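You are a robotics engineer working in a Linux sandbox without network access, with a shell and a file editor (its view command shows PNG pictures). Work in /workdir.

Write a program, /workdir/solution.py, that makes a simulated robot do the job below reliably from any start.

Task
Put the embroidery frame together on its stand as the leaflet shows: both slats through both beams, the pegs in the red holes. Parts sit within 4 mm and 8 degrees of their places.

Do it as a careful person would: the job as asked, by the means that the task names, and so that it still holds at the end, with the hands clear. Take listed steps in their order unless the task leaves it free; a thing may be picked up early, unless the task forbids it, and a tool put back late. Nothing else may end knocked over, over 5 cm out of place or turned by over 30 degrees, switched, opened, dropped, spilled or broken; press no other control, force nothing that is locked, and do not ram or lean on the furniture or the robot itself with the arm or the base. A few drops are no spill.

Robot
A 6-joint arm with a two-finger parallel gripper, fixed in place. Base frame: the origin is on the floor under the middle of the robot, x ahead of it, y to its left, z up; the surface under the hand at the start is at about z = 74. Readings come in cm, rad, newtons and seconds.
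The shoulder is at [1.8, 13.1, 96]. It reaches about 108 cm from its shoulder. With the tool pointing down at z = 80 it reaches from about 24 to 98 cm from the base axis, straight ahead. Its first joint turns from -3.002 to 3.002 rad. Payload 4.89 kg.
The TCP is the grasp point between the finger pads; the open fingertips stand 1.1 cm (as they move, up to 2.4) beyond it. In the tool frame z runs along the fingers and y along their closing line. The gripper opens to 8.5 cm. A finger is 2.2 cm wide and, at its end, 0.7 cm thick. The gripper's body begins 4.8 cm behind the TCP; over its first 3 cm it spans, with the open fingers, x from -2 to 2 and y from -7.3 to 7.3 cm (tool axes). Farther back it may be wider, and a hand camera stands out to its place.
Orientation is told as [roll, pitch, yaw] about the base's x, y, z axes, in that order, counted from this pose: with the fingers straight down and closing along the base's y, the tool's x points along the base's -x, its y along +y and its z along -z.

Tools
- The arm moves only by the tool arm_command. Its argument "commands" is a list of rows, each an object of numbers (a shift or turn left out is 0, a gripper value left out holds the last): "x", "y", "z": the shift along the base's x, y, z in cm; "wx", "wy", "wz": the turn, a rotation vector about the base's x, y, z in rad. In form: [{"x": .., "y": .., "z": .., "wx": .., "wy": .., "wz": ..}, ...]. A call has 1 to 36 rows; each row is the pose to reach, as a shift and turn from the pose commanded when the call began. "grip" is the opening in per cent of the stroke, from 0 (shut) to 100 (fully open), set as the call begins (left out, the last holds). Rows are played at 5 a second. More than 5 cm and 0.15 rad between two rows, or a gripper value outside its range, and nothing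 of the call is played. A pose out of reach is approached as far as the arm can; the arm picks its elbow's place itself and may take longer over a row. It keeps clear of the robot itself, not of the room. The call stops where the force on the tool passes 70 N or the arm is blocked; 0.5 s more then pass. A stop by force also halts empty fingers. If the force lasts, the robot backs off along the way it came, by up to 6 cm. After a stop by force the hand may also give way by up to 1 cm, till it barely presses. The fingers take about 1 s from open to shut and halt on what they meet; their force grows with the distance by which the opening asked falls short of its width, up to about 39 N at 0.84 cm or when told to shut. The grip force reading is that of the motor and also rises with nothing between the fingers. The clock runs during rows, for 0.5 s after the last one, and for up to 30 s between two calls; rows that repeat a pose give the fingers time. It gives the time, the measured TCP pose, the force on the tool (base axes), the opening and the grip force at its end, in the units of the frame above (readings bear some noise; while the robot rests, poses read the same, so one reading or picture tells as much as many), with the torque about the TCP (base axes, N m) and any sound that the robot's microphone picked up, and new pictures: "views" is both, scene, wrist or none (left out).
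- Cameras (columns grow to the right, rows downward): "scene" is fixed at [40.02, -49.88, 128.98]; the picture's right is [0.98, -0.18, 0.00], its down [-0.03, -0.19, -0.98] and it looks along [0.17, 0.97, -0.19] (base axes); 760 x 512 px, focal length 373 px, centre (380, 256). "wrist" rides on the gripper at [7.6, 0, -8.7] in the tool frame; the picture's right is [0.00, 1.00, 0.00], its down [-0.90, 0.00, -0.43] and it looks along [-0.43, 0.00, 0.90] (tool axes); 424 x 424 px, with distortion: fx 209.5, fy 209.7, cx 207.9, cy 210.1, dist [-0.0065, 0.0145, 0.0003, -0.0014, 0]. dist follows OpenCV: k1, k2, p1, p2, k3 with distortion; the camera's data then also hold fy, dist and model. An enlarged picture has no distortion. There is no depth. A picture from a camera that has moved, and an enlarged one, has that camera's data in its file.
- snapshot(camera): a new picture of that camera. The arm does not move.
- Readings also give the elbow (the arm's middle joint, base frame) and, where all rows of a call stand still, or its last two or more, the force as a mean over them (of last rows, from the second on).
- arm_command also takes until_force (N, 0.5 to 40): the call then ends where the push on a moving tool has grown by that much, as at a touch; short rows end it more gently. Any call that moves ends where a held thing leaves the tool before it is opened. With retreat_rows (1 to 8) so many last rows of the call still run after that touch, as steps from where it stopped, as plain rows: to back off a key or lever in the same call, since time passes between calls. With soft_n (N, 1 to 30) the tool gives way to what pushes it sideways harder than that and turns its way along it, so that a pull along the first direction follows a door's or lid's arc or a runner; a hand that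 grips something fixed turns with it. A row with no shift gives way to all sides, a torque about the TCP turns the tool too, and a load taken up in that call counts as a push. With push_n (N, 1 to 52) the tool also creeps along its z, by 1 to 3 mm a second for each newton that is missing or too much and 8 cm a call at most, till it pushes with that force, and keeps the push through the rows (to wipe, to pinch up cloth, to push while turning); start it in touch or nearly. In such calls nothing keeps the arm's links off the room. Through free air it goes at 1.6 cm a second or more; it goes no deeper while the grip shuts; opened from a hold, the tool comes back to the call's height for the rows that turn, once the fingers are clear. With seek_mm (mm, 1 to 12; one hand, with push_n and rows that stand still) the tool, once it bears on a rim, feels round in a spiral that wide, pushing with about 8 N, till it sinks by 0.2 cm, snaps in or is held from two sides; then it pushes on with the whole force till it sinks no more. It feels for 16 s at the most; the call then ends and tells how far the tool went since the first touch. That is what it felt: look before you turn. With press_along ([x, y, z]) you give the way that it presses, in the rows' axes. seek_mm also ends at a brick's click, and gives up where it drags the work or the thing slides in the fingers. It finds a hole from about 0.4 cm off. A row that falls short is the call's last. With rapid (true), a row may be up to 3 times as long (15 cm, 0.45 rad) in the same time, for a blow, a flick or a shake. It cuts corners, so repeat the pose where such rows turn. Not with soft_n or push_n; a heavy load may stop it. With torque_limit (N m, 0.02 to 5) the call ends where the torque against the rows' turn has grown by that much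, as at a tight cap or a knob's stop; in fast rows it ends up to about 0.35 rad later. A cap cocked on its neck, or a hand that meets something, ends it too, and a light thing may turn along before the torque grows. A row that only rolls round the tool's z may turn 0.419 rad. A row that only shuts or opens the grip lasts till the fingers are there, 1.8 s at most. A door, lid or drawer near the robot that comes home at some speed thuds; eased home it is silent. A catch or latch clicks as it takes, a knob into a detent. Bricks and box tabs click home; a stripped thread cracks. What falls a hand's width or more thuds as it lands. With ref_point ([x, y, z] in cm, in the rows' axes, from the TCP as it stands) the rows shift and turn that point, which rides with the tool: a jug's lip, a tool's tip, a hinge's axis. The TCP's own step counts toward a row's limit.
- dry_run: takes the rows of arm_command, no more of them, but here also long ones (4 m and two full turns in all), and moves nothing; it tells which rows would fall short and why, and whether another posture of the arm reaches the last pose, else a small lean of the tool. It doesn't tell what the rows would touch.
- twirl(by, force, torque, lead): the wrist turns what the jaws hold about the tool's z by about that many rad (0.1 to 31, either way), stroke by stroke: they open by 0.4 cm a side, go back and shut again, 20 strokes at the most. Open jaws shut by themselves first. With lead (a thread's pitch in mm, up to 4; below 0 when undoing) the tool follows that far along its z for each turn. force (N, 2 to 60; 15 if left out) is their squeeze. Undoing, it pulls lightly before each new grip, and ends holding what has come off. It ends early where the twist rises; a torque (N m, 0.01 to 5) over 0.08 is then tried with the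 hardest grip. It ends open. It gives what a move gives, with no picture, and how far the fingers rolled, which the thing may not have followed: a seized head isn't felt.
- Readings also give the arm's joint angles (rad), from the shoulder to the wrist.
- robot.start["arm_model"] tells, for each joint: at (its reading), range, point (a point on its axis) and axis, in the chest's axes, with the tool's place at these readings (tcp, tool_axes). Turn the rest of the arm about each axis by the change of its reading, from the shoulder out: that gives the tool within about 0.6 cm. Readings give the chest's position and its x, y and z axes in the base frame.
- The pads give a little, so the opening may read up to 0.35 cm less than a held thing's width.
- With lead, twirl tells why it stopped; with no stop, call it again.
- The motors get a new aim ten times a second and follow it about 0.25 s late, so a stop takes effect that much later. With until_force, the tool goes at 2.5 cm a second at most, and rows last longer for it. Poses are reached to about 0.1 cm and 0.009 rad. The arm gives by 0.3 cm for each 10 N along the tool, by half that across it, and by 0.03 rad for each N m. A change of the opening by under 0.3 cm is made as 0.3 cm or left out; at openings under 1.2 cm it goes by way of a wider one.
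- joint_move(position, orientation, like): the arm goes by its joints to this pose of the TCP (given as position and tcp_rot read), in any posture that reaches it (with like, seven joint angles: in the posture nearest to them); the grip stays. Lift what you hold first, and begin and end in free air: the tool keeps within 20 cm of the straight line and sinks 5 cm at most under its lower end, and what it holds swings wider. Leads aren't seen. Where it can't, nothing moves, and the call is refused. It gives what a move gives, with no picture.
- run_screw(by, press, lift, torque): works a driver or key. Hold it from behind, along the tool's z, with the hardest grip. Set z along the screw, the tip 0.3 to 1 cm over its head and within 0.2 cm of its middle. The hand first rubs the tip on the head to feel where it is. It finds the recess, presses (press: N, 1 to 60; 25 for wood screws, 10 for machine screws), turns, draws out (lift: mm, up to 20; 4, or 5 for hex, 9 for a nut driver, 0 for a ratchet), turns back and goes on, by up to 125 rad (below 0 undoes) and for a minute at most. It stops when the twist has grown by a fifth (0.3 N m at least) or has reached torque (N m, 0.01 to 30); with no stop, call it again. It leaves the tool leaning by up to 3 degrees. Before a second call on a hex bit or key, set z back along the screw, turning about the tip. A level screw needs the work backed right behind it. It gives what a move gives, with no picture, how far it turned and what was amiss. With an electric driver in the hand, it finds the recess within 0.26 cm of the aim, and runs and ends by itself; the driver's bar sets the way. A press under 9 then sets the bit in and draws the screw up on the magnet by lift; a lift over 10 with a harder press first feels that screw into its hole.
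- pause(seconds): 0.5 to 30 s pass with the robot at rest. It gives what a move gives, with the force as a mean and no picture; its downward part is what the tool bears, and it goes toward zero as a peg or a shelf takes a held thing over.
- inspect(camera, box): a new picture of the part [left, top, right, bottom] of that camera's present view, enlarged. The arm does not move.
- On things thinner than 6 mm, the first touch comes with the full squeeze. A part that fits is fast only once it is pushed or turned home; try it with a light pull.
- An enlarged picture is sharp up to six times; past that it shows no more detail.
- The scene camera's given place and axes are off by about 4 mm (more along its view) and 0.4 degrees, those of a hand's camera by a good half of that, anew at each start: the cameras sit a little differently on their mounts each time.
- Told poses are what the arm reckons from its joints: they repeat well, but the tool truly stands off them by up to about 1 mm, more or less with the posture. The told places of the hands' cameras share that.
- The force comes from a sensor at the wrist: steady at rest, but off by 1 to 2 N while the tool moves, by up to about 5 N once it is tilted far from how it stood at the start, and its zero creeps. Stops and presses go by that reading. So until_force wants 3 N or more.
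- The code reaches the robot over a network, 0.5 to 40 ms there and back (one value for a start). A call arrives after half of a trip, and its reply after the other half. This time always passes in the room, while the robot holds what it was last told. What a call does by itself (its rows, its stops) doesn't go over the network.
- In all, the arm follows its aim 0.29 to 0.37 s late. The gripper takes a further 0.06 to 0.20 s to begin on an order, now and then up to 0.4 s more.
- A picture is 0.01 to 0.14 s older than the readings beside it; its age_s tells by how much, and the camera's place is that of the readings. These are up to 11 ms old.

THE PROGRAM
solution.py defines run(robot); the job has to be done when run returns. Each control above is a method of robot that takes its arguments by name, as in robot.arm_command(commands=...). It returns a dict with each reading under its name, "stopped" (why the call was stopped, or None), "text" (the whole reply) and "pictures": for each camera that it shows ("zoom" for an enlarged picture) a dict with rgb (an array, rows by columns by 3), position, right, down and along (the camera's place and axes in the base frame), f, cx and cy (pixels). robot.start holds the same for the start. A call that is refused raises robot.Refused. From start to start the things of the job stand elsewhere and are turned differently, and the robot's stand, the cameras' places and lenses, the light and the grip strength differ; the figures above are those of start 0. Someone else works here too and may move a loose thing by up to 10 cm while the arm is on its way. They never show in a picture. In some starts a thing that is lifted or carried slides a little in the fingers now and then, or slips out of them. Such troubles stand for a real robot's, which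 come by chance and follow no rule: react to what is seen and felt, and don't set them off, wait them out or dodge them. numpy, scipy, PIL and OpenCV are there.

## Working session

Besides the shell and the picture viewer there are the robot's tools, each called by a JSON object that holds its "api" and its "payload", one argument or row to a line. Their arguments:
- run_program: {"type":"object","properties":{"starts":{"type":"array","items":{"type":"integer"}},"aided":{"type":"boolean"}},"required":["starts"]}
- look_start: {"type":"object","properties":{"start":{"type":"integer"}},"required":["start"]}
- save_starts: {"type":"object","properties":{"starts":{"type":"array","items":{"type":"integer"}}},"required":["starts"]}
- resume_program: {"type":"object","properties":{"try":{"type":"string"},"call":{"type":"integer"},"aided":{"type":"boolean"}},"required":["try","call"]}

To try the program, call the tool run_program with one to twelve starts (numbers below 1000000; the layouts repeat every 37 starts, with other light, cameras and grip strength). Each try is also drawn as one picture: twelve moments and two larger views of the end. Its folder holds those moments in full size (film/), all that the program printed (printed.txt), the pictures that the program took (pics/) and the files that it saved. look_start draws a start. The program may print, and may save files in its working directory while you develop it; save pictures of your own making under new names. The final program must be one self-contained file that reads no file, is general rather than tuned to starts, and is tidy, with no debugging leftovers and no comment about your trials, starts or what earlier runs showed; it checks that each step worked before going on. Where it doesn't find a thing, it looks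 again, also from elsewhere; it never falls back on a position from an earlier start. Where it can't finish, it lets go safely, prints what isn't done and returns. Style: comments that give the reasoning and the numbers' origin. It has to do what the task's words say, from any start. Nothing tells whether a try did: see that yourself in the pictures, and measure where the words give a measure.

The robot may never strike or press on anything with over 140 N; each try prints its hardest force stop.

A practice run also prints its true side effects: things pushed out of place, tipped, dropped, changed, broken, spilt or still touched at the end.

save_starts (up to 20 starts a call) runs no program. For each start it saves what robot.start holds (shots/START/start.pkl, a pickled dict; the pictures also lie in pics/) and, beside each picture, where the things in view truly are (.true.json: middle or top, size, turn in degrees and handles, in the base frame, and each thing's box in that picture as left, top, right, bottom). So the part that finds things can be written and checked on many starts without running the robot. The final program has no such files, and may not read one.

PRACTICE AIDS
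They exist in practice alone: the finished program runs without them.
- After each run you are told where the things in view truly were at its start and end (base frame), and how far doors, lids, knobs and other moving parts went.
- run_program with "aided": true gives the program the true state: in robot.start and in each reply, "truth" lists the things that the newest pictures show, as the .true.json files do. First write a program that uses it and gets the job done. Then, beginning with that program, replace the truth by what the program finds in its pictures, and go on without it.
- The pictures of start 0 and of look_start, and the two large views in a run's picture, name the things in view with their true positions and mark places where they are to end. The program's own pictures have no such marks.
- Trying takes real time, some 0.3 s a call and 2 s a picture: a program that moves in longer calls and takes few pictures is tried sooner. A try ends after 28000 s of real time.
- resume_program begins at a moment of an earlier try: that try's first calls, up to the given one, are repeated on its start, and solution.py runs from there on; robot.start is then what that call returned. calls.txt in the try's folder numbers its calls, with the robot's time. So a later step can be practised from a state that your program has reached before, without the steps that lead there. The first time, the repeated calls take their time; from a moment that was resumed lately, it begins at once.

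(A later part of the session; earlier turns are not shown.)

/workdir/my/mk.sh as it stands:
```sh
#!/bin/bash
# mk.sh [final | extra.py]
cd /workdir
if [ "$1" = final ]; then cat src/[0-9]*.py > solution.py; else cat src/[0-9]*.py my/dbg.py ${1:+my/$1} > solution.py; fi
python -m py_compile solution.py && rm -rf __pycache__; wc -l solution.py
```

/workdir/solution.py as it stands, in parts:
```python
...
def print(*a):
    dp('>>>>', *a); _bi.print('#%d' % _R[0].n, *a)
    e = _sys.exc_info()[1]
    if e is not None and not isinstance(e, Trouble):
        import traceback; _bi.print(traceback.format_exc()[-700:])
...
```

```bash
cd /workdir && cat src/30_vision.py src/35_finding.py
```

```text
# ----------------------------------------------------------------------------
# Seeing
# ----------------------------------------------------------------------------

def log_chroma(rgb):
    logs = np.log(cv2.GaussianBlur(rgb.astype(np.float32), (0, 0), 0.8) + 6)
    return logs[..., [0, 2]] - logs[..., [1]]


def classify(rgb, balance):
    """Each pixel's material, by its hue around grey, which shade hardly changes.

    The limits lie halfway between the hues (degrees) that the materials have in the pictures.
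    """
    grey, table = balance
    chroma = log_chroma(rgb) - grey
    hue = np.degrees(np.arctan2(chroma[..., 1], chroma[..., 0]))
    strength = np.linalg.norm(chroma, axis=2)
    light = cv2.GaussianBlur(rgb[..., 1], (0, 0), 0.8) / table
    labels = np.full(hue.shape, OTHER, np.uint8)
    labels[(strength < 0.13) & (light > 1.25)] = WHITE
    labels[(hue < -112) & (strength > 0.09)] = GREEN
    labels[(hue > -92) & (hue < -54) & (strength > 0.17)] = WOOD
    labels[(hue >= -54) & (hue < -18) & (strength > 0.1)] = BROWN
    labels[(hue >= -54) & (hue < -40) & (strength > 0.17) & (light > 1.15)] = WOOD
    labels[(hue > -22) & (hue < 16) & (strength > 0.5)] = RED
    labels[(hue > -34) & (hue < 0) & (strength > 0.7)] = RED    # lit by the wood beside it
    labels[(hue > 105) & (hue < 165) & (strength > 0.22)] = BLUE
    return labels


class Lens:
    """A camera's true seat and white balance, shared by all its pictures."""

    def __init__(self, seat):
        self.seat = seat
        self.balance, self.evidence = (np.zeros(2), 100.0), 0

    def weigh(self, rgb):
        """Take grey and the brightness from the green table top, till enough of it was seen."""
        chroma = log_chroma(rgb)
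        green = (chroma[..., 0] < -0.1) & (chroma[..., 1] < -0.02) & (rgb[..., 1] > 35)
        if green.mean() > self.evidence and self.evidence < 0.25:
            # In any light, grey lies this far from the table's green.
            self.balance = np.median(chroma[green], axis=0) + (0.23, 0.14), np.median(rgb[green][:, 1])
            self.evidence = green.mean()


class View:
    """A picture without distortion, and the pose of what carried the camera."""

    def __init__(self, picture, lens, carrier, gap, things):
        self.lens, self.carrier = lens, carrier
        self.things = things        # whatever may hide something in it
        self.rgb = np.asarray(picture["rgb"], np.float32)
        self.f, self.centre = picture["f"], np.array([picture["cx"], picture["cy"]])
        self.size = np.array(self.rgb.shape[1::-1])
        self.labels = classify(self.rgb, lens.balance)
        for piece in hand_pieces(gap):
            uv = self.pixels(apply(inverse(lens.seat), piece))
            outline = cv2.convexHull(np.clip(uv, -2e4, 2e4).astype(np.int32))
            cv2.fillConvexPoly(self.labels, outline, HAND)
            cv2.polylines(self.labels, [outline], True, HAND, int(0.02 * self.f))

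    @property
    def camera(self):
        return self.carrier @ self.lens.seat

    @property
    def eye(self):
        return self.camera[:3, 3]

    def pixels(self, local):
        return self.centre + self.f * local[..., :2] / np.maximum(local[..., 2:], 0.5)

    def project(self, points):
        return self.pixels(apply(inverse(self.camera), points))

    def rays(self, uv):
        uv = np.atleast_2d(uv)
        return np.c_[(uv - self.centre) / self.f, np.ones(len(uv))] @ self.camera[:3, :3].T

    def on_plane(self, uv, z):
        """Where the rays of these pixels meet the level z."""
        eye, rays = self.eye, self.rays(uv)
        return eye + rays * ((z - eye[2]) / np.minimum(rays[:, 2], -1e-3))[:, None]

    def label_at(self, uv):
        """What lies outside the picture counts as hidden by the hand."""
        ij = np.rint(uv).astype(int)
        inside = ((ij >= 0) & (ij < self.size)).all(-1)
        ij = np.clip(ij, 0, self.size - 1)
        return np.where(inside, self.labels[ij[..., 1], ij[..., 0]], HAND)


def within(outline, uv, margin=0.0):
    """Which pixels lie inside a convex outline, or less than margin outside it."""
    sides = np.roll(outline, -1, axis=0) - outline
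    normals = sides[:, ::-1] * (1, -1) / (np.linalg.norm(sides, axis=1)[:, None] + 1e-9)
    return (uv @ normals.T - (outline * normals).sum(1)).max(1) < margin


def outlines(view, thing):
    """Each patch of a thing that may show, with its outline's corners in own axes and in pixels."""
    to_camera = inverse(view.camera) @ thing.pose
    from_above = inverse(to_camera)[2, 3] > thing.shape.bounds[1, 2]
    for patch in thing.shape.patches:
        points = patch.points[apply(to_camera, patch.points)[:, 2] > 1.0]
        if len(points) > 2 and (from_above or not patch.painted):
            uv = view.pixels(apply(to_camera, points))
            order = cv2.convexHull(uv.astype(np.float32), returnPoints=False)[:, 0]
            if len(order) > 2:
                yield patch, points[order], uv[order]


def outline_samples(view, thing):
    """Points on a thing's visible outlines: (own coordinates, pixel, normal, rounding, colour)."""
    to_camera = inverse(view.camera) @ thing.pose
    others = [other for other in view.things if other is not thing]
    patches = list(outlines(view, thing))
    # No edge shows against the same colour: other patches of the thing, or a slat's rings.
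    alike = patches + [outline for other in others if thing.shape is PEG and other.shape is SLAT
                       for outline in outlines(view, other)]
    samples = []
    for patch, points, uv in patches:
        sides = np.roll(uv, -1, axis=0) - uv
        lengths = np.linalg.norm(sides, axis=1) + 1e-9
        ends = np.cumsum(lengths)
        along = np.arange(0.5, ends[-1], np.clip(ends[-1] / 60, 2.0, 6.0))
        side = np.searchsorted(ends, along)
        share = (1 - (ends[side] - along) / lengths[side])[:, None]
        # Even steps in the picture are even steps of 1 / depth.
        nearness = 1 / apply(to_camera, points)[:, 2:]
        a, b = (1 - share) * nearness[side], share * np.roll(nearness, -1, axis=0)[side]
        own = (a * points[side] + b * np.roll(points, -1, axis=0)[side]) / (a + b)
        normal = (sides[:, ::-1] * (1, -1) / lengths[:, None])[side]
        rounding = patch.rounding * view.f * (a + b)[:, 0]
        at = uv[side] + share * sides[side] + normal * rounding[:, None]
        keep = np.all([view.label_at(at + k * normal) != HAND for k in (-4, 4)], axis=0)
        for other, _, other_uv in alike:
            if other is not patch and other.colour == patch.colour:
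                margin = 3 if other.painted else other.rounding * view.f * nearness.mean()
                keep &= ~within(other_uv, at + 2 * normal, margin)
        inside, outside = (view.eye + view.rays(at + k * normal) / (a + b) for k in (-3, 3))
        for other in others:
            entry = other.entry(view.eye, outside)
            keep &= np.minimum(entry, other.entry(view.eye, inside)) > 0.99
            keep &= np.isinf(entry) | (other.shape.colour != patch.colour)
        # Seen at a glancing angle, the flat end of a peg's head mirrors what is behind it.
        if thing.shape is PEG and 0 < -unit(inverse(to_camera)[:3, 3] + PEG_HEAD * EX)[0] < 0.5:
            keep &= own[:, 0] > 0.1 - PEG_HEAD
        samples.append((own[keep], at[keep], normal[keep], rounding[keep], np.full(keep.sum(), patch.colour)))
    return [np.concatenate(column) for column in zip(*samples)]


def find_edges(view, at, normal, colour, reach):
    """For each outline sample, how many pixels out its colour truly ends; NaN if nowhere near."""
    half = int(np.ceil(reach)) + 6
    steps = np.arange(-half, half + 1)
    labels = view.label_at(at[:, None] + steps[:, None] * normal[:, None])
    # At a glancing angle the brown varnish mirrors the table and turns the hue of wood.
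    alike = (labels == colour[:, None]) | ((labels == WOOD) & (colour[:, None] == BROWN))
    own, foreign = np.cumsum(alike, axis=1), np.cumsum(~alike & (labels != HAND), axis=1)
    # Three pixels of the colour on the inner side, three of another on the outer.
    k = np.arange(4, len(steps) - 4)
    quality = own[:, k] - own[:, k - 3] + foreign[:, k + 3] - foreign[:, k]
    best = np.argmax(quality - 1.5 * np.abs(steps[k]) / half, axis=1)
    found = quality[np.arange(len(at)), best] >= 5
    rough = steps[k][best] + 0.5
    # The steepest change from the inner to the outer colour places the edge within a pixel.
    fine = np.arange(-5, 5.01, 0.5)
    tangent = normal[:, ::-1] * (1, -1)
    line = at[:, None] + (rough[:, None] + fine)[..., None] * normal[:, None]
    profile = sum(cv2.remap(view.rgb, (line + s * tangent[:, None]).astype(np.float32), None,
                            cv2.INTER_LINEAR, borderMode=cv2.BORDER_REPLICATE) for s in (-1, 0, 1))
    change = profile[:, -6:-2].mean(1) - profile[:, 2:6].mean(1)
    slope = gaussian_filter1d(np.einsum("nsc,nc->ns", profile, change), 1.4, axis=1, order=1)
    peak = 5 + np.argmax(slope[:, 5:-5], axis=1)
    before, top, after = (slope[np.arange(len(at)), peak + s] for s in (-1, 0, 1))
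    found &= (top >= before) & (top >= after)
    offset = rough + fine[peak] + 0.25 * (before - after) / np.minimum(before - 2 * top + after, -1e-9)
    return np.where(found & (np.abs(offset) < reach + 1), offset, np.nan)


class Edges:
    """The edges of one thing found in one view, and how they change with its pose."""

    def __init__(self, view, thing, reach):
        self.view, self.thing = view, thing
        self.own, self.kinds, self.found = np.zeros((0, 3)), np.zeros(0, int), np.zeros(0, bool)
        self.scale = view.f / np.linalg.norm(thing.position - view.eye)  # pixels a cm
        samples = outline_samples(view, thing)
        if samples and len(samples[0]):
            own, at, normal, rounding, colour = samples
            self.scale = view.f / np.median(apply(inverse(view.camera) @ thing.pose, own)[:, 2])
            offset = find_edges(view, at, normal, colour, max(reach * self.scale, 1.5))
            self.found = ok = ~np.isnan(offset)
            self.own, self.normal = own[ok], normal[ok]
            self.seen = ((at * normal).sum(1) + offset - rounding)[ok]
            # Ends are short but tell as much as sides do, so they are kept apart.
            along = view.project(apply(thing.pose, own + 0.1 * EX)) - view.project(apply(thing.pose, own))
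            is_end = np.abs((along * normal).sum(1)) > 0.6 * np.linalg.norm(along, axis=1)
            self.kinds = 2 * colour + is_end

    def matches(self):
        """For each outline sample, whether the picture has an edge right there."""
        close = self.found.copy()
        if close.any():
            close[self.found] = np.abs(self.misfit()[0]) < max(0.06 * self.scale, 1.2)
        return close

    def misfit(self):
        """Pixels off, and their change with a nudge of the thing and of the camera."""
        to_camera = inverse(self.view.camera) @ self.thing.pose
        local = apply(to_camera, self.own)
        off = (self.view.pixels(local) * self.normal).sum(1) - self.seen
        pull = np.c_[self.normal, -(self.normal * local[:, :2]).sum(1) / local[:, 2]]
        pull *= self.view.f / local[:, 2:]
        own_pull = pull @ to_camera[:3, :3]
        return off, np.c_[own_pull, np.cross(self.own, own_pull)], -np.c_[pull, np.cross(local, pull)]


def fit(things, views, slack, reaches=(0.6, 0.3, 0.15, 0.1), lens=None):
    """Move things till their outlines match the views; gives the share of outline that does.

    slack tells how far each of a thing's six freedoms is expected to be off, and the
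    reaches how far (cm) an edge is looked for in each round. With a lens, that
    camera's seat is adjusted as well.
    """
    starts = [thing.pose for thing in things] + ([CAMERA] if lens else [])
    # The hand's camera is said to be off by some 2.5 mm and 0.25 degrees.
    stiffness = 1 / np.r_[np.tile(slack, len(things)), [0.25] * 3 + [0.004] * 3 if lens else []] ** 2
    for reach in reaches:
        edges = [(k, Edges(view, thing, reach)) for k, thing in enumerate(things) for view in views]
        for _ in range(4):
            now = [thing.pose for thing in things] + ([lens.seat] if lens else [])
            moved = [inverse(a) @ b for a, b in zip(starts, now)]
            normal = np.diag(stiffness)
            right = -stiffness * np.concatenate([np.r_[m[:3, 3], rotvec(m)] for m in moved])
            for k, found in edges:
                if len(found.own):
                    off, by_thing, by_camera = found.misfit()
                    rows = np.zeros((len(off), len(stiffness)))
                    rows[:, 6 * k:6 * k + 6] = by_thing
                    if lens:
                        rows[:, -6:] = by_camera
                    # Neighbouring samples err alike, so each counts as good to a pixel only.
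                    weights = 1 / (1 + (off / max(0.25 * reach * found.scale, 0.5)) ** 2)
                    normal += rows.T @ (rows * weights[:, None])
                    right -= rows.T @ (weights * off)
            step = np.linalg.solve(normal, right).reshape(-1, 6)
            for thing, change in zip(things, step):
                thing.pose = nudged(thing.pose, change)
            if lens:
                lens.seat = nudged(lens.seat, step[-1])
    kinds = np.concatenate([found.kinds for _, found in edges])
    matches = np.concatenate([found.matches() for _, found in edges])
    groups = [matches[kinds == kind] for kind in set(kinds)]
    weights = [min(len(group), 8) for group in groups]
    return sum(w * group.mean() for w, group in zip(weights, groups)) / max(sum(weights), 12)


# ----------------------------------------------------------------------------
# Finding things
# ----------------------------------------------------------------------------

# How far a pose may be off (shifts, then turns, in the thing's own axes).
RESTING = (1.0, 1.0, 1e-3, 1e-4, 1e-4, 0.2)     # it lies level on something known
STANDING = (1e-3, 1.0, 1.0, 1e-4, 1e-4, 1e-4)   # a peg on one of its ends
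ANYHOW = (1.0, 1.0, 1.0, 0.05, 0.1, 0.2)
ROUGHLY = (1.5, 0.8, 0.4, 0.2, 0.1)             # reaches for a first guess
LIKELY, SURE = 0.45, 0.65                       # shares of an outline that match

# The table is mapped in cells of 1 cm, all round what the arm reaches.
MAP_HALF = 140
MAP_CELLS = np.stack(np.meshgrid(*[np.arange(-MAP_HALF, MAP_HALF + 1.0)] * 2, indexing="ij"), axis=2)


def from_above(views, z):
    """The map of what shows at the level z, each cell from the nearest view that has it."""
    points = np.dstack([MAP_CELLS, np.full(MAP_CELLS.shape[:2], z)])
    labels, nearest = np.full(points.shape[:2], HAND), np.full(points.shape[:2], np.inf)
    for view in views:
        seen, away = view.label_at(view.project(points)), np.linalg.norm(points - view.eye, axis=2)
        better = (seen != HAND) & (away < nearest)
        labels[better], nearest[better] = seen[better], away[better]
    return labels


def best_rectangle(evidence, inner, outer):
    """The pose at which a rectangle is fullest of evidence and its rim emptiest; and the score.

    Evidence runs from -1 to 1, and so does the score.
    """
    best = (-np.inf, None)
    offsets = MAP_CELLS[MAP_HALF - 28:MAP_HALF + 29, MAP_HALF - 28:MAP_HALF + 29]
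    symmetric = inner[1][0] == -inner[1][1]
    for yaw in np.radians(np.arange(0, 180 if symmetric else 360, 4)):
        own = offsets @ rot(yaw * UP)[:2, :2]
        inside, around = (np.all((own > np.array(box)[:, 0]) & (own < np.array(box)[:, 1]), axis=2)
                          for box in (inner, outer))
        rim = around & ~inside
        score = cv2.filter2D(evidence.astype(np.float32), -1, (inside / inside.sum() - rim / rim.sum()) / 2)
        cell = np.unravel_index(score.argmax(), score.shape)
        if score[cell] > best[0]:
            best = (score[cell], flat_pose((*MAP_CELLS[cell], TABLE_Z), yaw))
    return best


def find_fixtures(views):
    """The leaflet, stand, slat rest and peg block, as far as the views show them."""
    found = []
    for shape, colour, level in ((LEAFLET, WHITE, 0), (STAND, BROWN, 2), (REST, BROWN, 1), (BLOCK, BROWN, 2)):
        labels = from_above(views, TABLE_Z + level)
        evidence = (labels == colour) * 1.0 - (labels == GREEN)
        if shape is LEAFLET:    # only its lower edge is at the table's level
            inner, outer = ((-20.6, 20.6), (0, 3)), ((-33, 33), (-2, 3))
        else:
            inner = shape.bounds.T[:2]
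            outer = inner + (-2, 2)
            evidence += 0.5 * (labels == WOOD) * (shape is not BLOCK)     # parts may lie on it
        cells = np.c_[MAP_CELLS[evidence > 0], np.full((evidence > 0).sum(), TABLE_Z + level)]
        explained = [np.isfinite(thing.entry(view.eye, cells)) for thing in found for view in views]
        evidence[evidence > 0] *= ~np.any(explained, axis=0)
        score, place = best_rectangle(evidence, inner, outer)
        if score > 0.5:
            found.append(Thing(shape, place))
            fit(found[-1:], views, RESTING, ROUGHLY)
    return found


def blobs(view, colour, known):
    """The patches of a colour, but for those on known things (the leaflet has red and blue too)."""
    _, index, stats, _ = cv2.connectedComponentsWithStats((view.labels == colour).astype(np.uint8))
    for k in np.flatnonzero(stats[1:, cv2.CC_STAT_AREA] >= 8) + 1:
        blob = np.argwhere(index == k)[:, ::-1]
        ground = view.on_plane(blob[::1 + len(blob) // 50], TABLE_Z)
        explained = [np.isfinite(thing.entry(view.eye, ground)) for thing in known
                     if thing.shape is LEAFLET or colour == thing.shape.patches[-1].colour]
        if np.mean(np.any(explained, axis=0)) < 0.8:
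            yield blob


def footprint(view, blob, z):
    """Middle, bearing, length and width of a blob, if it lies at the level z."""
    middle, sides, angle = cv2.minAreaRect(view.on_plane(blob, z)[:, :2].astype(np.float32))
    return np.array([*middle, z]), np.radians(angle + 90 * (sides[1] > sides[0])), max(sides), min(sides)


def ends_of(blob):
    """The two ends of a long blob's middle line."""
    middle, sides, angle = cv2.minAreaRect(blob.astype(np.float32))
    half = max(sides) / 2 * heading(np.radians(angle + 90 * (sides[1] > sides[0])))[:2]
    return np.array([middle - half, middle + half])


def ground_under(points, known):
    """The height of whatever is topmost at each of these points."""
    sky = points.mean(0) + 1e4 * UP
    points = points * (1, 1, 0) + TABLE_Z * UP
    return sky[2] + (TABLE_Z - sky[2]) * np.min([np.ones(len(points))] + [t.entry(sky, points) for t in known], axis=0)


def level_pose(view, uv, floor, shape):
    """The pose of a bar whose top is centred on the line between two pixels, lying level on a floor."""
    a, b = view.on_plane(uv, TABLE_Z + floor + 2 * shape.bounds[1, 2])
    return flat_pose((a + b) / 2 - shape.bounds[1, 2] * UP, bearing(b - a))


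def leaning_poses(view, uv, shape, known, on_top=True, end=0):
    """The same for a bar that lies across other things, with its middle as low as they let it.

    The pixels may be on its middle line instead, and may show only the piece at one end (-1 or 1).
    """
    length, half_width, half_height = shape.bounds[1]
    x, tilts, places = np.linspace(-length, length, 41), np.linspace(-0.7, 0.7, 281)[:, None], []
    for floors in ((0, 0), (3, 3), (7, 7), (2, 7), (7, 2)):     # first guesses for the two pixels
        levels = TABLE_Z + half_height + np.array(floors)
        for _ in range(3):
            a, b = view.on_plane(uv, levels + half_height * on_top)
            along = heading(bearing(b - a))
            middle = (a + b) / 2 - end * (length - np.linalg.norm(b - a) / 2) * along
            ground = np.max([ground_under(middle + np.outer(x, along) + k * half_width * np.cross(UP, along), known)
                             for k in (-0.6, 0.6)], axis=0)
            heights = (np.interp(x * np.cos(tilts), x, ground) - x * np.sin(tilts)).max(1) + half_height
            k = np.argmin(heights + 0.01 * np.abs(tilts[:, 0]))
            levels = heights[k] + np.tan(tilts[k]) * ((np.array([a, b]) - middle) @ along)
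        place = flat_pose((*middle[:2], heights[k]), bearing(along)) @ pose(rotation=rot(-tilts[k] * EY))
        if all(distance(place, other) > 0.5 for other in places):
            places.append(place)
    return [(place, RESTING) for place in places if abs(place[2, 0]) < 0.003] + [(place, ANYHOW) for place in places]


def beam_guesses(view, known):
    """A beam is known by its blue strip, 12 by 2 cm."""
    for blob in blobs(view, BLUE, known):
        _, _, length, width = footprint(view, blob, TABLE_Z + 3.1)
        if 8 < length < 18 and length > 3 * width:
            yield BEAM, ([(level_pose(view, ends_of(blob), floor, BEAM), RESTING) for floor in (0, CRADLE_FLOOR)]
                         + leaning_poses(view, ends_of(blob), BEAM, known))


def is_ring(view, blob):
    """A slat's red ring has wood on two opposite sides."""
    middle, _, length, _ = footprint(view, blob, TABLE_Z + 2.7)
    wood = view.label_at(view.project(middle + circle(1.7, 24))) == WOOD
    return length < 3.0 and (wood[:12] & wood[12:]).sum() >= 2


def hanging_poses(view, rings, beam):
    """The poses of a slat that sags out of a slot of this beam, if its rings would show about there."""
    outs, sags = (grid.ravel() for grid in np.meshgrid(np.arange(0, 16.6, 0.25), np.arange(0, 0.3, 0.02)))
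    ways = np.c_[np.cos(sags), 0 * sags, -np.sin(sags)]
    own = (outs[:, None] + (-RING_X, RING_X))[..., None] * ways[:, None] + SLAT_HALF[2] * UP
    for end, side in itertools.product((-1, 1), repeat=2):
        slot = flat_pose(apply(beam.pose, end * SLOT_X * EX), bearing(side * beam.pose[:3, 1]))
        uv = view.project(apply(slot, own))
        off = np.min([np.linalg.norm(uv - pair, axis=2).max(1) for pair in (rings, rings[::-1])], axis=0)
        off[(outs + SLAT_HALF[0]) * np.sin(sags) > slot[2, 3] - TABLE_Z] = np.inf
        k = off.argmin()
        if off[k] < view.f / np.linalg.norm(slot[:3, 3] - view.eye):    # a centimetre
            yield slot @ pose(outs[k] * ways[k], rot(sags[k] * EY)), ANYHOW


def slat_poses(view, rings, known):
    """How a slat may lie whose rings show at these two pixels."""
    floors = (REST.bounds[1, 2], BEAM_TOP, 0, SLOT_FLOOR)
    return ([(level_pose(view, rings, floor, SLAT), RESTING) for floor in floors]
            + [guess for beam in known if beam.shape is BEAM for guess in hanging_poses(view, rings, beam)]
            + leaning_poses(view, rings, SLAT, known))


def slat_guesses(view, known):
    """A slat is known by two red rings with wood between them."""
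    rings = [blob.mean(0) for blob in blobs(view, RED, known) if is_ring(view, blob)]
    for pair in itertools.combinations(rings, 2):
        a, b = view.on_plane(pair, TABLE_Z + 2.7)
        between = view.label_at(np.linspace(*pair, 30)[3:-3])
        if 8 < np.linalg.norm(a - b) < 18 and (between == WOOD).mean() > 0.6:
            yield SLAT, slat_poses(view, pair, known)


def lone_ring_guesses(view, known):
    """If a beam hides one of its rings, that lies to one side of the other, the way the wood runs."""
    strip = lattice(corners(((-8, 8), (-0.9, 0.9), (0, 0))), 0.9)
    for blob in blobs(view, RED, known):
        if is_ring(view, blob):
            ring = footprint(view, blob, TABLE_Z + CRADLE_FLOOR)[0]
            place = max((flat_pose(ring, yaw) for yaw in np.radians(np.arange(0, 180, 2))),
                        key=lambda place: (view.label_at(view.project(apply(place, strip))) == WOOD).sum())
            pairs = [view.project([ring, apply(place, 2 * side * RING_X * EX)]) for side in (-1, 1)]
            yield SLAT, [guess for pair in pairs for guess in slat_poses(view, pair, known)]


def upright(position):
    """The pose of a peg that stands pin down."""
    return pose(position, np.c_[-UP, EY, EX])


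def peg_guesses(view, known):
    """Any other red blob of about its size may be a peg, lying either way or standing in the block."""
    for blob in blobs(view, RED, known):
        if is_ring(view, blob):
            continue
        sight = np.linspace(*view.on_plane([blob.mean(0)] * 2, np.array([TABLE_Z, TABLE_Z + 5])), 10)
        supports = [thing.shape for thing in known
                    if thing.shape in (STAND, REST, BLOCK) and thing.gap_to(sight).min() < 0.5]
        guesses = []
        for floor in {0} | {shape.boxes[0, 2, 1] for shape in supports}:
            middle, yaw, length, _ = footprint(view, blob, TABLE_Z + floor + PEG_RADIUS)
            if 1.2 < length < 7:
                # The shoulder is 0.7 cm from the middle of the whole peg, whose thin pin may not show.
                ahead = np.clip(PEG_HEAD - length / 2, 0.7, 1.5)
                guesses += [(flat_pose(middle + ahead * heading(way), way), RESTING) for way in (yaw, yaw + np.pi)]
                if floor and BLOCK in supports:
                    middle = footprint(view, blob, TABLE_Z + floor + PEG_HEAD / 2)[0]
                    guesses.append((upright(middle - PEG_HEAD / 2 * UP), STANDING))
        yield PEG, guesses


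def lies_soundly(part, known):
    """Whether a part is borne by the table or by known things, and is not sunk into them."""
    underside = part.spine() - part.shape.bounds[1, 2] * UP
    gaps = np.min([underside[:, 2] - TABLE_Z] + [thing.gap_to(underside) for thing in known], axis=0)
    return gaps.min() < 0.6 and (gaps < -0.35).mean() < 0.3


def best_of(view, shape, guesses):
    """The guess that fits best, with its slack and its share of matching outline."""
    best = None
    for place, slack in guesses:
        part = Thing(shape, place, slack)
        part.share = fit([part], [view], slack, ROUGHLY[shape is PEG:])
        # A free pose fits a little better than a resting one even where the part does rest.
        part.share -= 0.08 * (slack is ANYHOW) + 0.2 * (shape is not PEG and not lies_soundly(part, view.things))
        part.sharpness = view.f / np.linalg.norm(part.position - view.eye)
        if best is None or part.share > best.share:
            best = part
        if best.share > 0.9 and shape is not PEG:
            break
    return best


def find_parts(view, known, least=LIKELY, guessers=(beam_guesses, slat_guesses, peg_guesses)):
    """The beams, slats and pegs that a view shows beside the known things."""
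    found = []
    for guesser in guessers:
        view.things = known + found
        for shape, guesses in guesser(view, view.things):
            part = best_of(view, shape, guesses)
            if part and part.share > (least if shape is PEG else LIKELY):
                found.append(part)
    view.things = known + found
    return found


def refit_freely(part, views):
    """For a part that does not lie as guessed, and may be propped up on something."""
    best, starts, slack, reaches = (part.share, part.pose, part.slack), [part.pose], ANYHOW, ROUGHLY
    if part.shape is PEG:   # its head is at the height at which all views show red, and it may point any way
        uv = views[0].project(apply(part.pose, -PEG_HEAD / 2 * EX))
        sight = views[0].on_plane([uv] * 50, TABLE_Z + np.linspace(0.3, 9, 50))
        red = sum(view.label_at(view.project(sight)) == RED for view in views)
        starts = [pose(sight[red == red.max()].mean(0), rot(yaw * UP) @ rot(dip * EY)) @ pose(PEG_HEAD / 2 * EX)
                  for yaw in np.arange(8) * np.pi / 4 for dip in (0, 0.7, -0.7, 1.4, -1.4)]
        slack, reaches = (1.0, 1.0, 1.0, 1e-4, 0.5, 0.5), ROUGHLY[1:]
    for start in starts:
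        part.pose = start
        share = fit([part], views, slack, reaches) - 0.05
        if share > best[0]:
            best = (share, part.pose, ANYHOW)
    part.share, part.pose, part.slack = best


def blue_on_side(views, beam, side):
    """How much of the strip shows on one side of a toppled beam."""
    line = apply(beam.pose, np.linspace((-5, side * BEAM_HALF[1], 0), (5, side * BEAM_HALF[1], 0), 20))
    return max((view.label_at(view.project(line)) == BLUE).mean() for view in views
               if side * apply(inverse(beam.pose), view.eye)[1] > 0 or view is views[0])


def find_by_wood(view, known, kinds):
    """Bars of these kinds that show neither strip nor rings, found as long patches of stray wood."""
    stray = np.isin(view.labels, (WOOD, BLUE, RED)).astype(np.uint8)
    for thing in known:
        for patch, _, uv in outlines(view, thing):
            if patch.colour != BROWN:
                corner_pixels = np.clip(uv, -2e4, 2e4).astype(np.int32)
                cv2.fillConvexPoly(stray, corner_pixels, 0)
                cv2.polylines(stray, [corner_pixels], True, 0, 5)
    # Where brown borders on green, a thin line of mixed pixels has the hue of wood.
    _, index, stats, _ = cv2.connectedComponentsWithStats(cv2.morphologyEx(stray, cv2.MORPH_OPEN, np.ones((3, 3))))
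    view.things, found = known, []
    for k in np.flatnonzero(stats[1:, cv2.CC_STAT_AREA] >= 50) + 1:
        blob = np.argwhere(index == k)[:, ::-1]
        _, _, length, width = footprint(view, blob, TABLE_Z + 2)
        if 11 < length < 40 and length > 2.5 * width:
            ends = (0,) if length > 31 else (-1, 1)
            parts = [best_of(view, shape, [guess for end in ends for guess in
                                           leaning_poses(view, ends_of(blob), shape, known, False, end)])
                     for shape in (TOPPLED_BEAM, SLAT_ON_EDGE, SLAT) if RIGHTED.get(shape, shape) in kinds]
            found += [part for part in [max(parts, key=lambda part: part.share)] if part.share > LIKELY]
    return found
```

```bash
cd /workdir && my/mk.sh final && awk 'length>120{print FILENAME": "FNR}' solution.py; python -m pyflakes solution.py 2>&1 | head; python - <<'E'
import ast,re,collections
s=open('/workdir/solution.py').read(); t=ast.parse(s)
names=collections.Counter(re.findall(r'[A-Za-z_]\w*',s))
for n in ast.walk(t):
    if isinstance(n,(ast.FunctionDef,ast.ClassDef)) and names[n.name]<2: print('unused',n.name)
for n in t.body:
    if isinstance(n,ast.Assign):
        for m in ast.walk(n.targets[0]):
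            if isinstance(m,ast.Name) and names[m.id]<2: print('unused',m.id)
print(re.findall(r'(?i).*\b(?:start \d|trial|run \d|debug|truth|open\().*',s))
E
```

```text
2147 solution.py
python3.13: No module named pyflakes
[]
```

{"api": "run_program", "payload": {
  "starts": [200,201,202,203,204,205,206,207,208,209,210,211]
}}

```text
start 200: the program ran to its end; ended at 591 s after 247 calls; force stops 0; side effects: none; picture: runs/037_start200/film.png
truly, at the start (base frame, cm): frame stand middle [48.6, 48.1, 76.6], turned -53.0 degrees; frame beam middle [34.2, 59.1, 75.6], turned -50.0 degrees; frame beam middle [29.9, 71.2, 75.6], turned 132.0 degrees; frame slat middle [76.1, 26.8, 76.3], turned -25.0 degrees; frame slat middle [79.5, 34.0, 76.3], turned -25.0 degrees; frame peg middle [13.1, 70.7, 74.7], turned -166.0 degrees; frame peg middle [56.8, 74.4, 74.7], turned 23.0 degrees; frame peg middle [24.0, 92.1, 74.7], turned -84.0 degrees; frame peg middle [18.6, 75.8, 74.7], turned 49.0 degrees; slat rest middle [77.8, 30.4, 74.9], turned -25.0 degrees
truly, at the end (base frame, cm): frame stand middle [48.6, 48.1, 76.6], turned -53.0 degrees; frame beam middle [53.6, 41.3, 79.6], turned -53.0 degrees; frame beam middle [43.3, 54.8, 79.6], turned -52.0 degrees; frame slat middle [42.1, 43.2, 79.5], turned -53.0 degrees; frame slat middle [54.9, 52.8, 79.5], turned 127.0 degrees; frame peg middle [58.6, 47.9, 80.6], turned 56.0 degrees; frame peg middle [51.2, 57.8, 80.6], turned -127.0 degrees; frame peg middle [45.9, 38.2, 80.6], turned 38.0 degrees; frame peg middle [38.4, 48.1, 80.6], turned 11.0 degrees; slat rest middle [77.8, 30.4, 74.9], turned -25.0 degrees; frame leaflet middle [78.4, 72.8, 87.3], turned -45.0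 degrees
Looking again, for the fingers met something above the beam.
The frame is put together.

start 201: the program ran to its end; ended at 583 s after 246 calls; force stops 0; side effects: none; picture: runs/037_start201/film.png
truly, at the start (base frame, cm): frame stand middle [63.2, 48.0, 76.6], turned -45.0 degrees; frame beam middle [53.3, 68.0, 75.6], turned -48.0 degrees; frame beam middle [49.0, 75.4, 75.6], turned -34.0 degrees; frame slat middle [89.7, 28.0, 76.3], turned -46.0 degrees; frame slat middle [95.5, 33.5, 76.3], turned -46.0 degrees; frame peg middle [44.2, 50.7, 74.7], turned 151.0 degrees; frame peg middle [39.2, 85.2, 74.7], turned -56.0 degrees; frame peg middle [30.7, 84.9, 74.7], turned 38.0 degrees; frame peg middle [25.4, 73.5, 74.7], turned 103.0 degrees; peg block middle [38.6, 76.8, 75.0], turned -45.0 degrees
truly, at the end (base frame, cm): frame stand middle [63.2, 48.0, 76.6], turned -45.0 degrees; frame beam middle [69.3, 42.0, 79.6], turned 135.0 degrees; frame beam middle [57.2, 54.0, 79.6], turned -45.0 degrees; frame slat middle [57.7, 42.3, 79.5], turned 136.0 degrees; frame slat middle [68.9, 53.7, 79.5], turned -44.0 degrees; frame peg middle [64.4, 58.0, 80.6], turned -166.0 degrees; frame peg middle [53.2, 46.6, 80.6], turned -148.0 degrees; frame peg middle [62.1, 37.9, 80.6], turned 46.0 degrees; frame peg middle [73.3, 49.4, 80.6], turned 65.0 degrees; slat rest middle [92.6, 30.8, 74.9], turned -46.0 degrees; frame leaflet middle [86.6, 81.1, 87.3], turned -53.0 degrees
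The frame is put together.

start 202: the program ran to its end; ended at 624 s after 261 calls; force stops 0; side effects: none; picture: runs/037_start202/film.png
truly, at the start (base frame, cm): frame stand middle [53.7, 37.5, 76.6], turned -44.0 degrees; frame beam middle [37.8, 48.6, 75.6], turned -30.0 degrees; frame beam middle [67.5, 52.2, 75.6], turned -139.0 degrees; frame slat middle [86.9, 20.2, 76.3], turned -37.0 degrees; frame slat middle [91.8, 26.6, 76.3], turned -37.0 degrees; frame peg middle [39.9, 68.7, 74.7], turned -32.0 degrees; frame peg middle [21.3, 53.7, 74.7], turned -145.0 degrees; frame peg middle [34.0, 58.3, 74.7], turned -152.0 degrees; peg block middle [31.8, 68.4, 75.0], turned -36.0 degrees
truly, at the end (base frame, cm): frame stand middle [53.7, 37.5, 76.6], turned -44.0 degrees; frame beam middle [59.9, 31.6, 79.6], turned -45.0 degrees; frame beam middle [47.7, 43.4, 79.6], turned 136.0 degrees; frame slat middle [48.2, 31.8, 79.5], turned 136.0 degrees; frame slat middle [59.4, 43.2, 79.5], turned -44.0 degrees; frame peg middle [55.0, 47.6, 80.6], turned 78.0 degrees; frame peg middle [52.6, 27.5, 80.6], turned 77.0 degrees; frame peg middle [63.8, 38.9, 80.6], turned 76.0 degrees; frame peg middle [43.7, 36.1, 80.6], turned -149.0 degrees; frame leaflet middle [78.1, 67.5, 87.3], turned -44.0 degrees; slat rest middle [89.4, 23.4, 74.9], turned -37.0 degrees
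Looking again, for the peg slipped out of the fingers.
The frame is put together.

start 203: the program ran to its end; ended at 584 s after 234 calls; force stops 0; side effects: none; picture: runs/037_start203/film.png
truly, at the start (base frame, cm): frame stand middle [56.2, 47.5, 76.6], turned -43.0 degrees; frame beam middle [44.8, 64.0, 75.6], turned -44.0 degrees; frame beam middle [32.3, 66.2, 75.6], turned -43.0 degrees; frame slat middle [76.7, 20.1, 76.3], turned -23.0 degrees; frame slat middle [79.8, 27.4, 76.3], turned -23.0 degrees; frame peg middle [16.7, 62.0, 74.7], turned 65.0 degrees; frame peg middle [14.1, 76.8, 74.7], turned 65.0 degrees; frame peg middle [48.2, 77.0, 74.7], turned 13.0 degrees; frame peg middle [29.8, 90.9, 74.7], turned 120.0 degrees
truly, at the end (base frame, cm): frame stand middle [56.2, 47.5, 76.6], turned -43.0 degrees; frame beam middle [50.1, 53.4, 79.6], turned -43.0 degrees; frame beam middle [62.5, 41.8, 79.6], turned 136.0 degrees; frame slat middle [61.8, 53.5, 79.5], turned -43.0 degrees; frame slat middle [50.9, 41.8, 79.5], turned 137.0 degrees; frame peg middle [55.4, 37.5, 80.6], turned 51.0 degrees; frame peg middle [66.3, 49.2, 80.6], turned 46.0 degrees; frame peg middle [57.3, 57.7, 80.6], turned -170.0 degrees; frame peg middle [46.4, 46.0, 80.6], turned -143.0 degrees; frame leaflet middle [72.0, 73.7, 87.3], turned -46.0 degrees; slat rest middle [78.3, 23.8, 74.9], turned -23.0 degrees
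The frame is put together.

start 204: the program ran to its end; ended at 625 s after 268 calls; force stops 0; side effects: none; picture: runs/037_start204/film.png
truly, at the start (base frame, cm): frame stand middle [60.6, 50.3, 76.6], turned -46.0 degrees; frame beam middle [45.0, 63.2, 75.6], turned -55.0 degrees; frame beam middle [36.1, 64.8, 75.6], turned -45.0 degrees; frame slat middle [74.0, 16.5, 76.3], turned -39.0 degrees; frame slat middle [79.1, 22.8, 76.3], turned -39.0 degrees; frame peg middle [19.8, 80.9, 74.7], turned 98.0 degrees; frame peg middle [14.9, 73.2, 74.7], turned 120.0 degrees; frame peg middle [45.5, 80.4, 74.7], turned -164.0 degrees; frame peg middle [20.8, 57.2, 74.7], turned -137.0 degrees; peg block middle [28.0, 73.3, 75.0], turned -45.0 degrees
truly, at the end (base frame, cm): frame stand middle [60.6, 50.3, 76.6], turned -46.0 degrees; frame beam middle [66.6, 44.2, 79.6], turned 134.0 degrees; frame beam middle [54.8, 56.4, 79.6], turned -46.0 degrees; frame slat middle [54.9, 44.8, 79.5], turned 134.0 degrees; frame slat middle [66.4, 55.9, 79.5], turned -46.0 degrees; frame peg middle [62.2, 60.3, 80.6], turned -146.0 degrees; frame peg middle [50.6, 49.2, 80.6], turned -135.0 degrees; frame peg middle [70.8, 51.4, 80.6], turned 33.0 degrees; frame peg middle [59.2, 40.3, 80.6], turned 28.0 degrees; frame leaflet middle [84.2, 70.7, 87.3], turned -45.0 degrees; slat rest middle [76.5, 19.7, 74.9], turned -39.0 degrees
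Looking again, for the fingers met something above the beam.
The frame is put together.

start 205: the program ran to its end; ended at 679 s after 264 calls; force stops 0; side effects: none; picture: runs/037_start205/film.png
truly, at the start (base frame, cm): frame stand middle [53.3, 54.1, 76.6], turned 134.0 degrees; frame beam middle [35.3, 65.7, 75.6], turned 131.0 degrees; frame beam middle [31.9, 73.6, 75.6], turned -44.0 degrees; frame slat middle [72.6, 25.7, 76.3], turned -44.0 degrees; frame slat middle [78.2, 31.4, 76.3], turned -44.0 degrees; frame peg middle [42.8, 86.4, 74.7], turned -128.0 degrees; frame peg middle [18.8, 70.9, 74.7], turned -26.0 degrees; frame peg middle [52.6, 77.4, 74.7], turned -128.0 degrees; frame peg middle [39.0, 89.1, 74.7], turned -22.0 degrees
truly, at the end (base frame, cm): frame stand middle [53.2, 54.1, 76.6], turned 134.0 degrees; frame beam middle [59.1, 47.9, 79.6], turned -46.0 degrees; frame beam middle [47.3, 60.2, 79.6], turned 134.0 degrees; frame slat middle [47.4, 48.4, 79.5], turned -46.0 degrees; frame slat middle [59.1, 59.6, 79.5], turned 134.0 degrees; frame peg middle [54.7, 64.0, 80.6], turned -95.0 degrees; frame peg middle [43.2, 52.9, 80.6], turned -160.0 degrees; frame peg middle [51.8, 44.0, 80.6], turned 22.0 degrees; frame peg middle [63.4, 55.1, 80.6], turned 127.0 degrees; frame leaflet middle [72.5, 83.5, 87.3], turned -62.0 degrees; slat rest middle [75.4, 28.5, 74.9], turned -44.0 degrees
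The frame is put together.

start 206: the program ran to its end; ended at 558 s after 221 calls; force stops 0; side effects: none; picture: runs/037_start206/film.png
truly, at the start (base frame, cm): frame stand middle [48.7, 49.3, 76.6], turned -39.0 degrees; frame beam middle [31.0, 60.9, 75.6], turned -51.0 degrees; frame beam middle [30.5, 69.4, 75.6], turned -45.0 degrees; frame slat middle [71.0, 24.2, 76.3], turned -65.0 degrees; frame slat middle [78.3, 27.5, 76.3], turned -65.0 degrees; frame peg middle [16.5, 81.0, 74.7], turned -121.0 degrees; frame peg middle [33.3, 79.8, 74.7], turned -42.0 degrees; frame peg middle [29.2, 85.6, 76.7], turned 104.0 degrees; frame peg middle [28.6, 73.1, 74.7], turned -43.0 degrees; slat rest middle [74.7, 25.8, 74.9], turned -65.0 degrees
truly, at the end (base frame, cm): frame stand middle [48.7, 49.3, 76.6], turned -39.0 degrees; frame beam middle [55.2, 44.0, 79.6], turned -39.0 degrees; frame beam middle [42.0, 54.6, 79.6], turned 140.0 degrees; frame slat middle [53.7, 55.5, 79.5], turned -39.0 degrees; frame slat middle [43.5, 43.1, 79.5], turned 141.0 degrees; frame peg middle [38.7, 47.0, 80.6], turned -156.0 degrees; frame peg middle [58.5, 51.6, 80.6], turned 31.0 degrees; frame peg middle [48.8, 59.3, 80.6], turned 156.0 degrees; frame peg middle [48.3, 39.2, 80.6], turned 52.0 degrees; frame leaflet middle [73.9, 67.6, 87.3], turned -52.0 degrees; slat rest middle [74.7, 25.8, 74.9], turned -65.0 degrees
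The frame is put together.

start 207: the program ran to its end; ended at 605 s after 236 calls; force stops 0; side effects: none; picture: runs/037_start207/film.png
truly, at the start (base frame, cm): frame stand middle [50.6, 48.1, 76.6], turned -44.0 degrees; frame beam middle [16.1, 85.9, 75.6], turned 147.0 degrees; frame beam middle [28.9, 63.0, 75.6], turned 122.0 degrees; frame slat middle [70.3, 27.7, 76.3], turned -53.0 degrees; frame slat middle [76.7, 32.5, 76.3], turned -53.0 degrees; frame peg middle [39.1, 76.8, 74.7], turned 4.0 degrees; frame peg middle [16.7, 65.0, 74.7], turned 80.0 degrees; frame peg middle [45.3, 70.4, 74.7], turned -52.0 degrees; frame peg middle [42.4, 64.1, 74.7], turned -160.0 degrees; slat rest middle [73.5, 30.1, 74.9], turned -53.0 degrees
truly, at the end (base frame, cm): frame stand middle [50.6, 48.1, 76.6], turned -44.0 degrees; frame beam middle [44.4, 53.9, 79.6], turned -44.0 degrees; frame beam middle [56.8, 42.3, 79.6], turned 136.0 degrees; frame slat middle [45.0, 42.3, 79.5], turned 136.0 degrees; frame slat middle [56.2, 53.8, 79.5], turned -44.0 degrees; frame peg middle [49.5, 38.1, 80.6], turned 32.0 degrees; frame peg middle [40.6, 46.6, 80.6], turned -133.0 degrees; frame peg middle [60.6, 49.6, 80.6], turned 46.0 degrees; frame peg middle [51.7, 58.1, 80.6], turned -112.0 degrees; frame leaflet middle [68.7, 72.0, 87.3], turned -35.0 degrees; slat rest middle [73.5, 30.1, 74.9], turned -53.0 degrees
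The frame is put together.

start 208: the program ran to its end; ended at 663 s after 268 calls; force stops 0; side effects: none; picture: runs/037_start208/film.png
truly, at the start (base frame, cm): frame stand middle [53.6, 47.3, 76.6], turned -46.0 degrees; frame beam middle [33.9, 92.1, 75.6], turned -48.0 degrees; frame beam middle [18.4, 63.9, 75.6], turned 45.0 degrees; frame slat middle [74.1, 17.5, 76.3], turned -31.0 degrees; frame slat middle [78.2, 24.4, 76.3], turned -31.0 degrees; frame peg middle [63.9, 65.8, 74.7], turned -10.0 degrees; frame peg middle [38.0, 69.9, 74.7], turned -168.0 degrees; frame peg middle [48.7, 70.4, 74.7], turned 1.0 degrees; frame peg middle [37.5, 60.7, 74.7], turned -140.0 degrees
truly, at the end (base frame, cm): frame stand middle [53.6, 47.3, 76.6], turned -46.0 degrees; frame beam middle [47.6, 53.3, 79.6], turned 134.0 degrees; frame beam middle [59.5, 41.2, 79.6], turned -46.0 degrees; frame slat middle [47.8, 41.6, 79.5], turned 134.0 degrees; frame slat middle [59.4, 52.8, 79.5], turned -46.0 degrees; frame peg middle [63.7, 48.3, 80.6], turned 68.0 degrees; frame peg middle [55.1, 57.2, 80.6], turned -109.0 degrees; frame peg middle [43.6, 46.1, 80.6], turned 40.0 degrees; frame peg middle [52.1, 37.2, 80.6], turned 45.0 degrees; frame leaflet middle [84.5, 72.6, 87.3], turned -41.0 degrees; slat rest middle [76.2, 20.9, 74.9], turned -31.0 degrees
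Looking again, for the peg is not where it was.
The frame is put together.

start 209: the program ran to its end; ended at 743 s after 298 calls; force stops 0; side effects: none; picture: runs/037_start209/film.png
truly, at the start (base frame, cm): frame stand middle [55.8, 52.7, 76.6], turned -45.0 degrees; frame beam middle [47.9, 69.8, 75.6], turned -39.0 degrees; frame beam middle [40.0, 70.9, 75.6], turned -45.0 degrees; frame slat middle [77.9, 26.4, 76.3], turned -39.0 degrees; frame slat middle [83.0, 32.6, 76.3], turned -39.0 degrees; frame peg middle [42.6, 84.8, 74.7], turned -120.0 degrees; frame peg middle [37.0, 56.9, 74.7], turned 63.0 degrees; frame peg middle [24.4, 62.9, 74.7], turned -128.0 degrees; frame peg middle [37.3, 75.1, 74.7], turned 129.0 degrees; peg block middle [31.5, 76.8, 75.0], turned -45.0 degrees
truly, at the end (base frame, cm): frame stand middle [55.8, 52.7, 76.6], turned -45.0 degrees; frame beam middle [49.7, 58.7, 79.6], turned -45.0 degrees; frame beam middle [61.8, 46.6, 79.6], turned 135.0 degrees; frame slat middle [50.1, 46.9, 79.5], turned 135.0 degrees; frame slat middle [61.5, 58.2, 79.5], turned -45.0 degrees; frame peg middle [65.9, 53.8, 80.6], turned 74.0 degrees; frame peg middle [45.7, 51.3, 80.6], turned -172.0 degrees; frame peg middle [54.5, 42.5, 80.6], turned 46.0 degrees; frame peg middle [57.1, 62.5, 80.6], turned 19.0 degrees; slat rest middle [80.5, 29.5, 74.9], turned -39.0 degrees; frame leaflet middle [74.2, 81.4, 87.3], turned -45.0 degrees
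Looking again, for the peg is not where it was.
The frame is put together.

start 210: the program ran to its end; ended at 579 s after 236 calls; force stops 0; side effects: none; picture: runs/037_start210/film.png
truly, at the start (base frame, cm): frame stand middle [53.1, 46.8, 76.6], turned -46.0 degrees; frame beam middle [40.0, 59.8, 75.6], turned -45.0 degrees; frame beam middle [31.2, 66.9, 75.6], turned -46.0 degrees; frame slat middle [74.0, 20.7, 76.3], turned -61.0 degrees; frame slat middle [81.0, 24.5, 76.3], turned -61.0 degrees; frame peg middle [19.8, 64.8, 74.7], turned 2.0 degrees; frame peg middle [51.7, 70.9, 74.7], turned -113.0 degrees; frame peg middle [35.3, 61.9, 74.7], turned -75.0 degrees; frame peg middle [43.9, 58.3, 74.7], turned 138.0 degrees; slat rest middle [77.5, 22.6, 74.9], turned -61.0 degrees
truly, at the end (base frame, cm): frame stand middle [53.2, 46.7, 76.6], turned -47.0 degrees; frame beam middle [47.4, 52.9, 79.6], turned -47.0 degrees; frame beam middle [59.1, 40.5, 79.6], turned -47.0 degrees; frame slat middle [47.5, 41.2, 79.5], turned 134.0 degrees; frame slat middle [59.0, 52.3, 79.5], turned -47.0 degrees; frame peg middle [54.8, 56.8, 80.6], turned -137.0 degrees; frame peg middle [51.8, 36.7, 80.6], turned 42.0 degrees; frame peg middle [43.3, 45.7, 80.6], turned -137.0 degrees; frame peg middle [63.2, 47.9, 80.6], turned 56.0 degrees; frame leaflet middle [84.6, 63.5, 87.3], turned -43.0 degrees; slat rest middle [77.5, 22.6, 74.9], turned -61.0 degrees
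The frame is put together.

start 211: the program ran to its end; ended at 686 s after 271 calls; force stops 0; side effects: none; picture: runs/037_start211/film.png
truly, at the start (base frame, cm): frame stand middle [61.9, 39.6, 76.6], turned -40.0 degrees; frame beam middle [56.0, 60.1, 75.6], turned -37.0 degrees; frame beam middle [42.9, 58.2, 75.6], turned -46.0 degrees; frame slat middle [84.4, 19.6, 76.3], turned -63.0 degrees; frame slat middle [91.5, 23.2, 76.3], turned -63.0 degrees; frame peg middle [38.8, 62.7, 74.7], turned -156.0 degrees; frame peg middle [46.3, 70.8, 74.7], turned 156.0 degrees; frame peg middle [26.1, 52.9, 74.7], turned -107.0 degrees; frame peg middle [48.0, 86.4, 74.7], turned 141.0 degrees; slat rest middle [88.0, 21.4, 74.9], turned -63.0 degrees
truly, at the end (base frame, cm): frame stand middle [61.9, 39.6, 76.6], turned -40.0 degrees; frame beam middle [68.5, 34.1, 79.6], turned 140.0 degrees; frame beam middle [55.6, 45.1, 79.6], turned 140.0 degrees; frame slat middle [56.8, 33.6, 79.5], turned -40.0 degrees; frame slat middle [67.3, 45.8, 79.5], turned -40.0 degrees; frame peg middle [62.6, 49.8, 80.6], turned -163.0 degrees; frame peg middle [52.1, 37.6, 80.6], turned -165.0 degrees; frame peg middle [61.6, 29.5, 80.6], turned 49.0 degrees; frame peg middle [72.0, 41.7, 80.6], turned -164.0 degrees; slat rest middle [88.0, 21.4, 74.9], turned -63.0 degrees; frame leaflet middle [89.6, 63.9, 87.3], turned -46.0 degrees
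Looking again, for the peg is not where it was.
The frame is put together.
```

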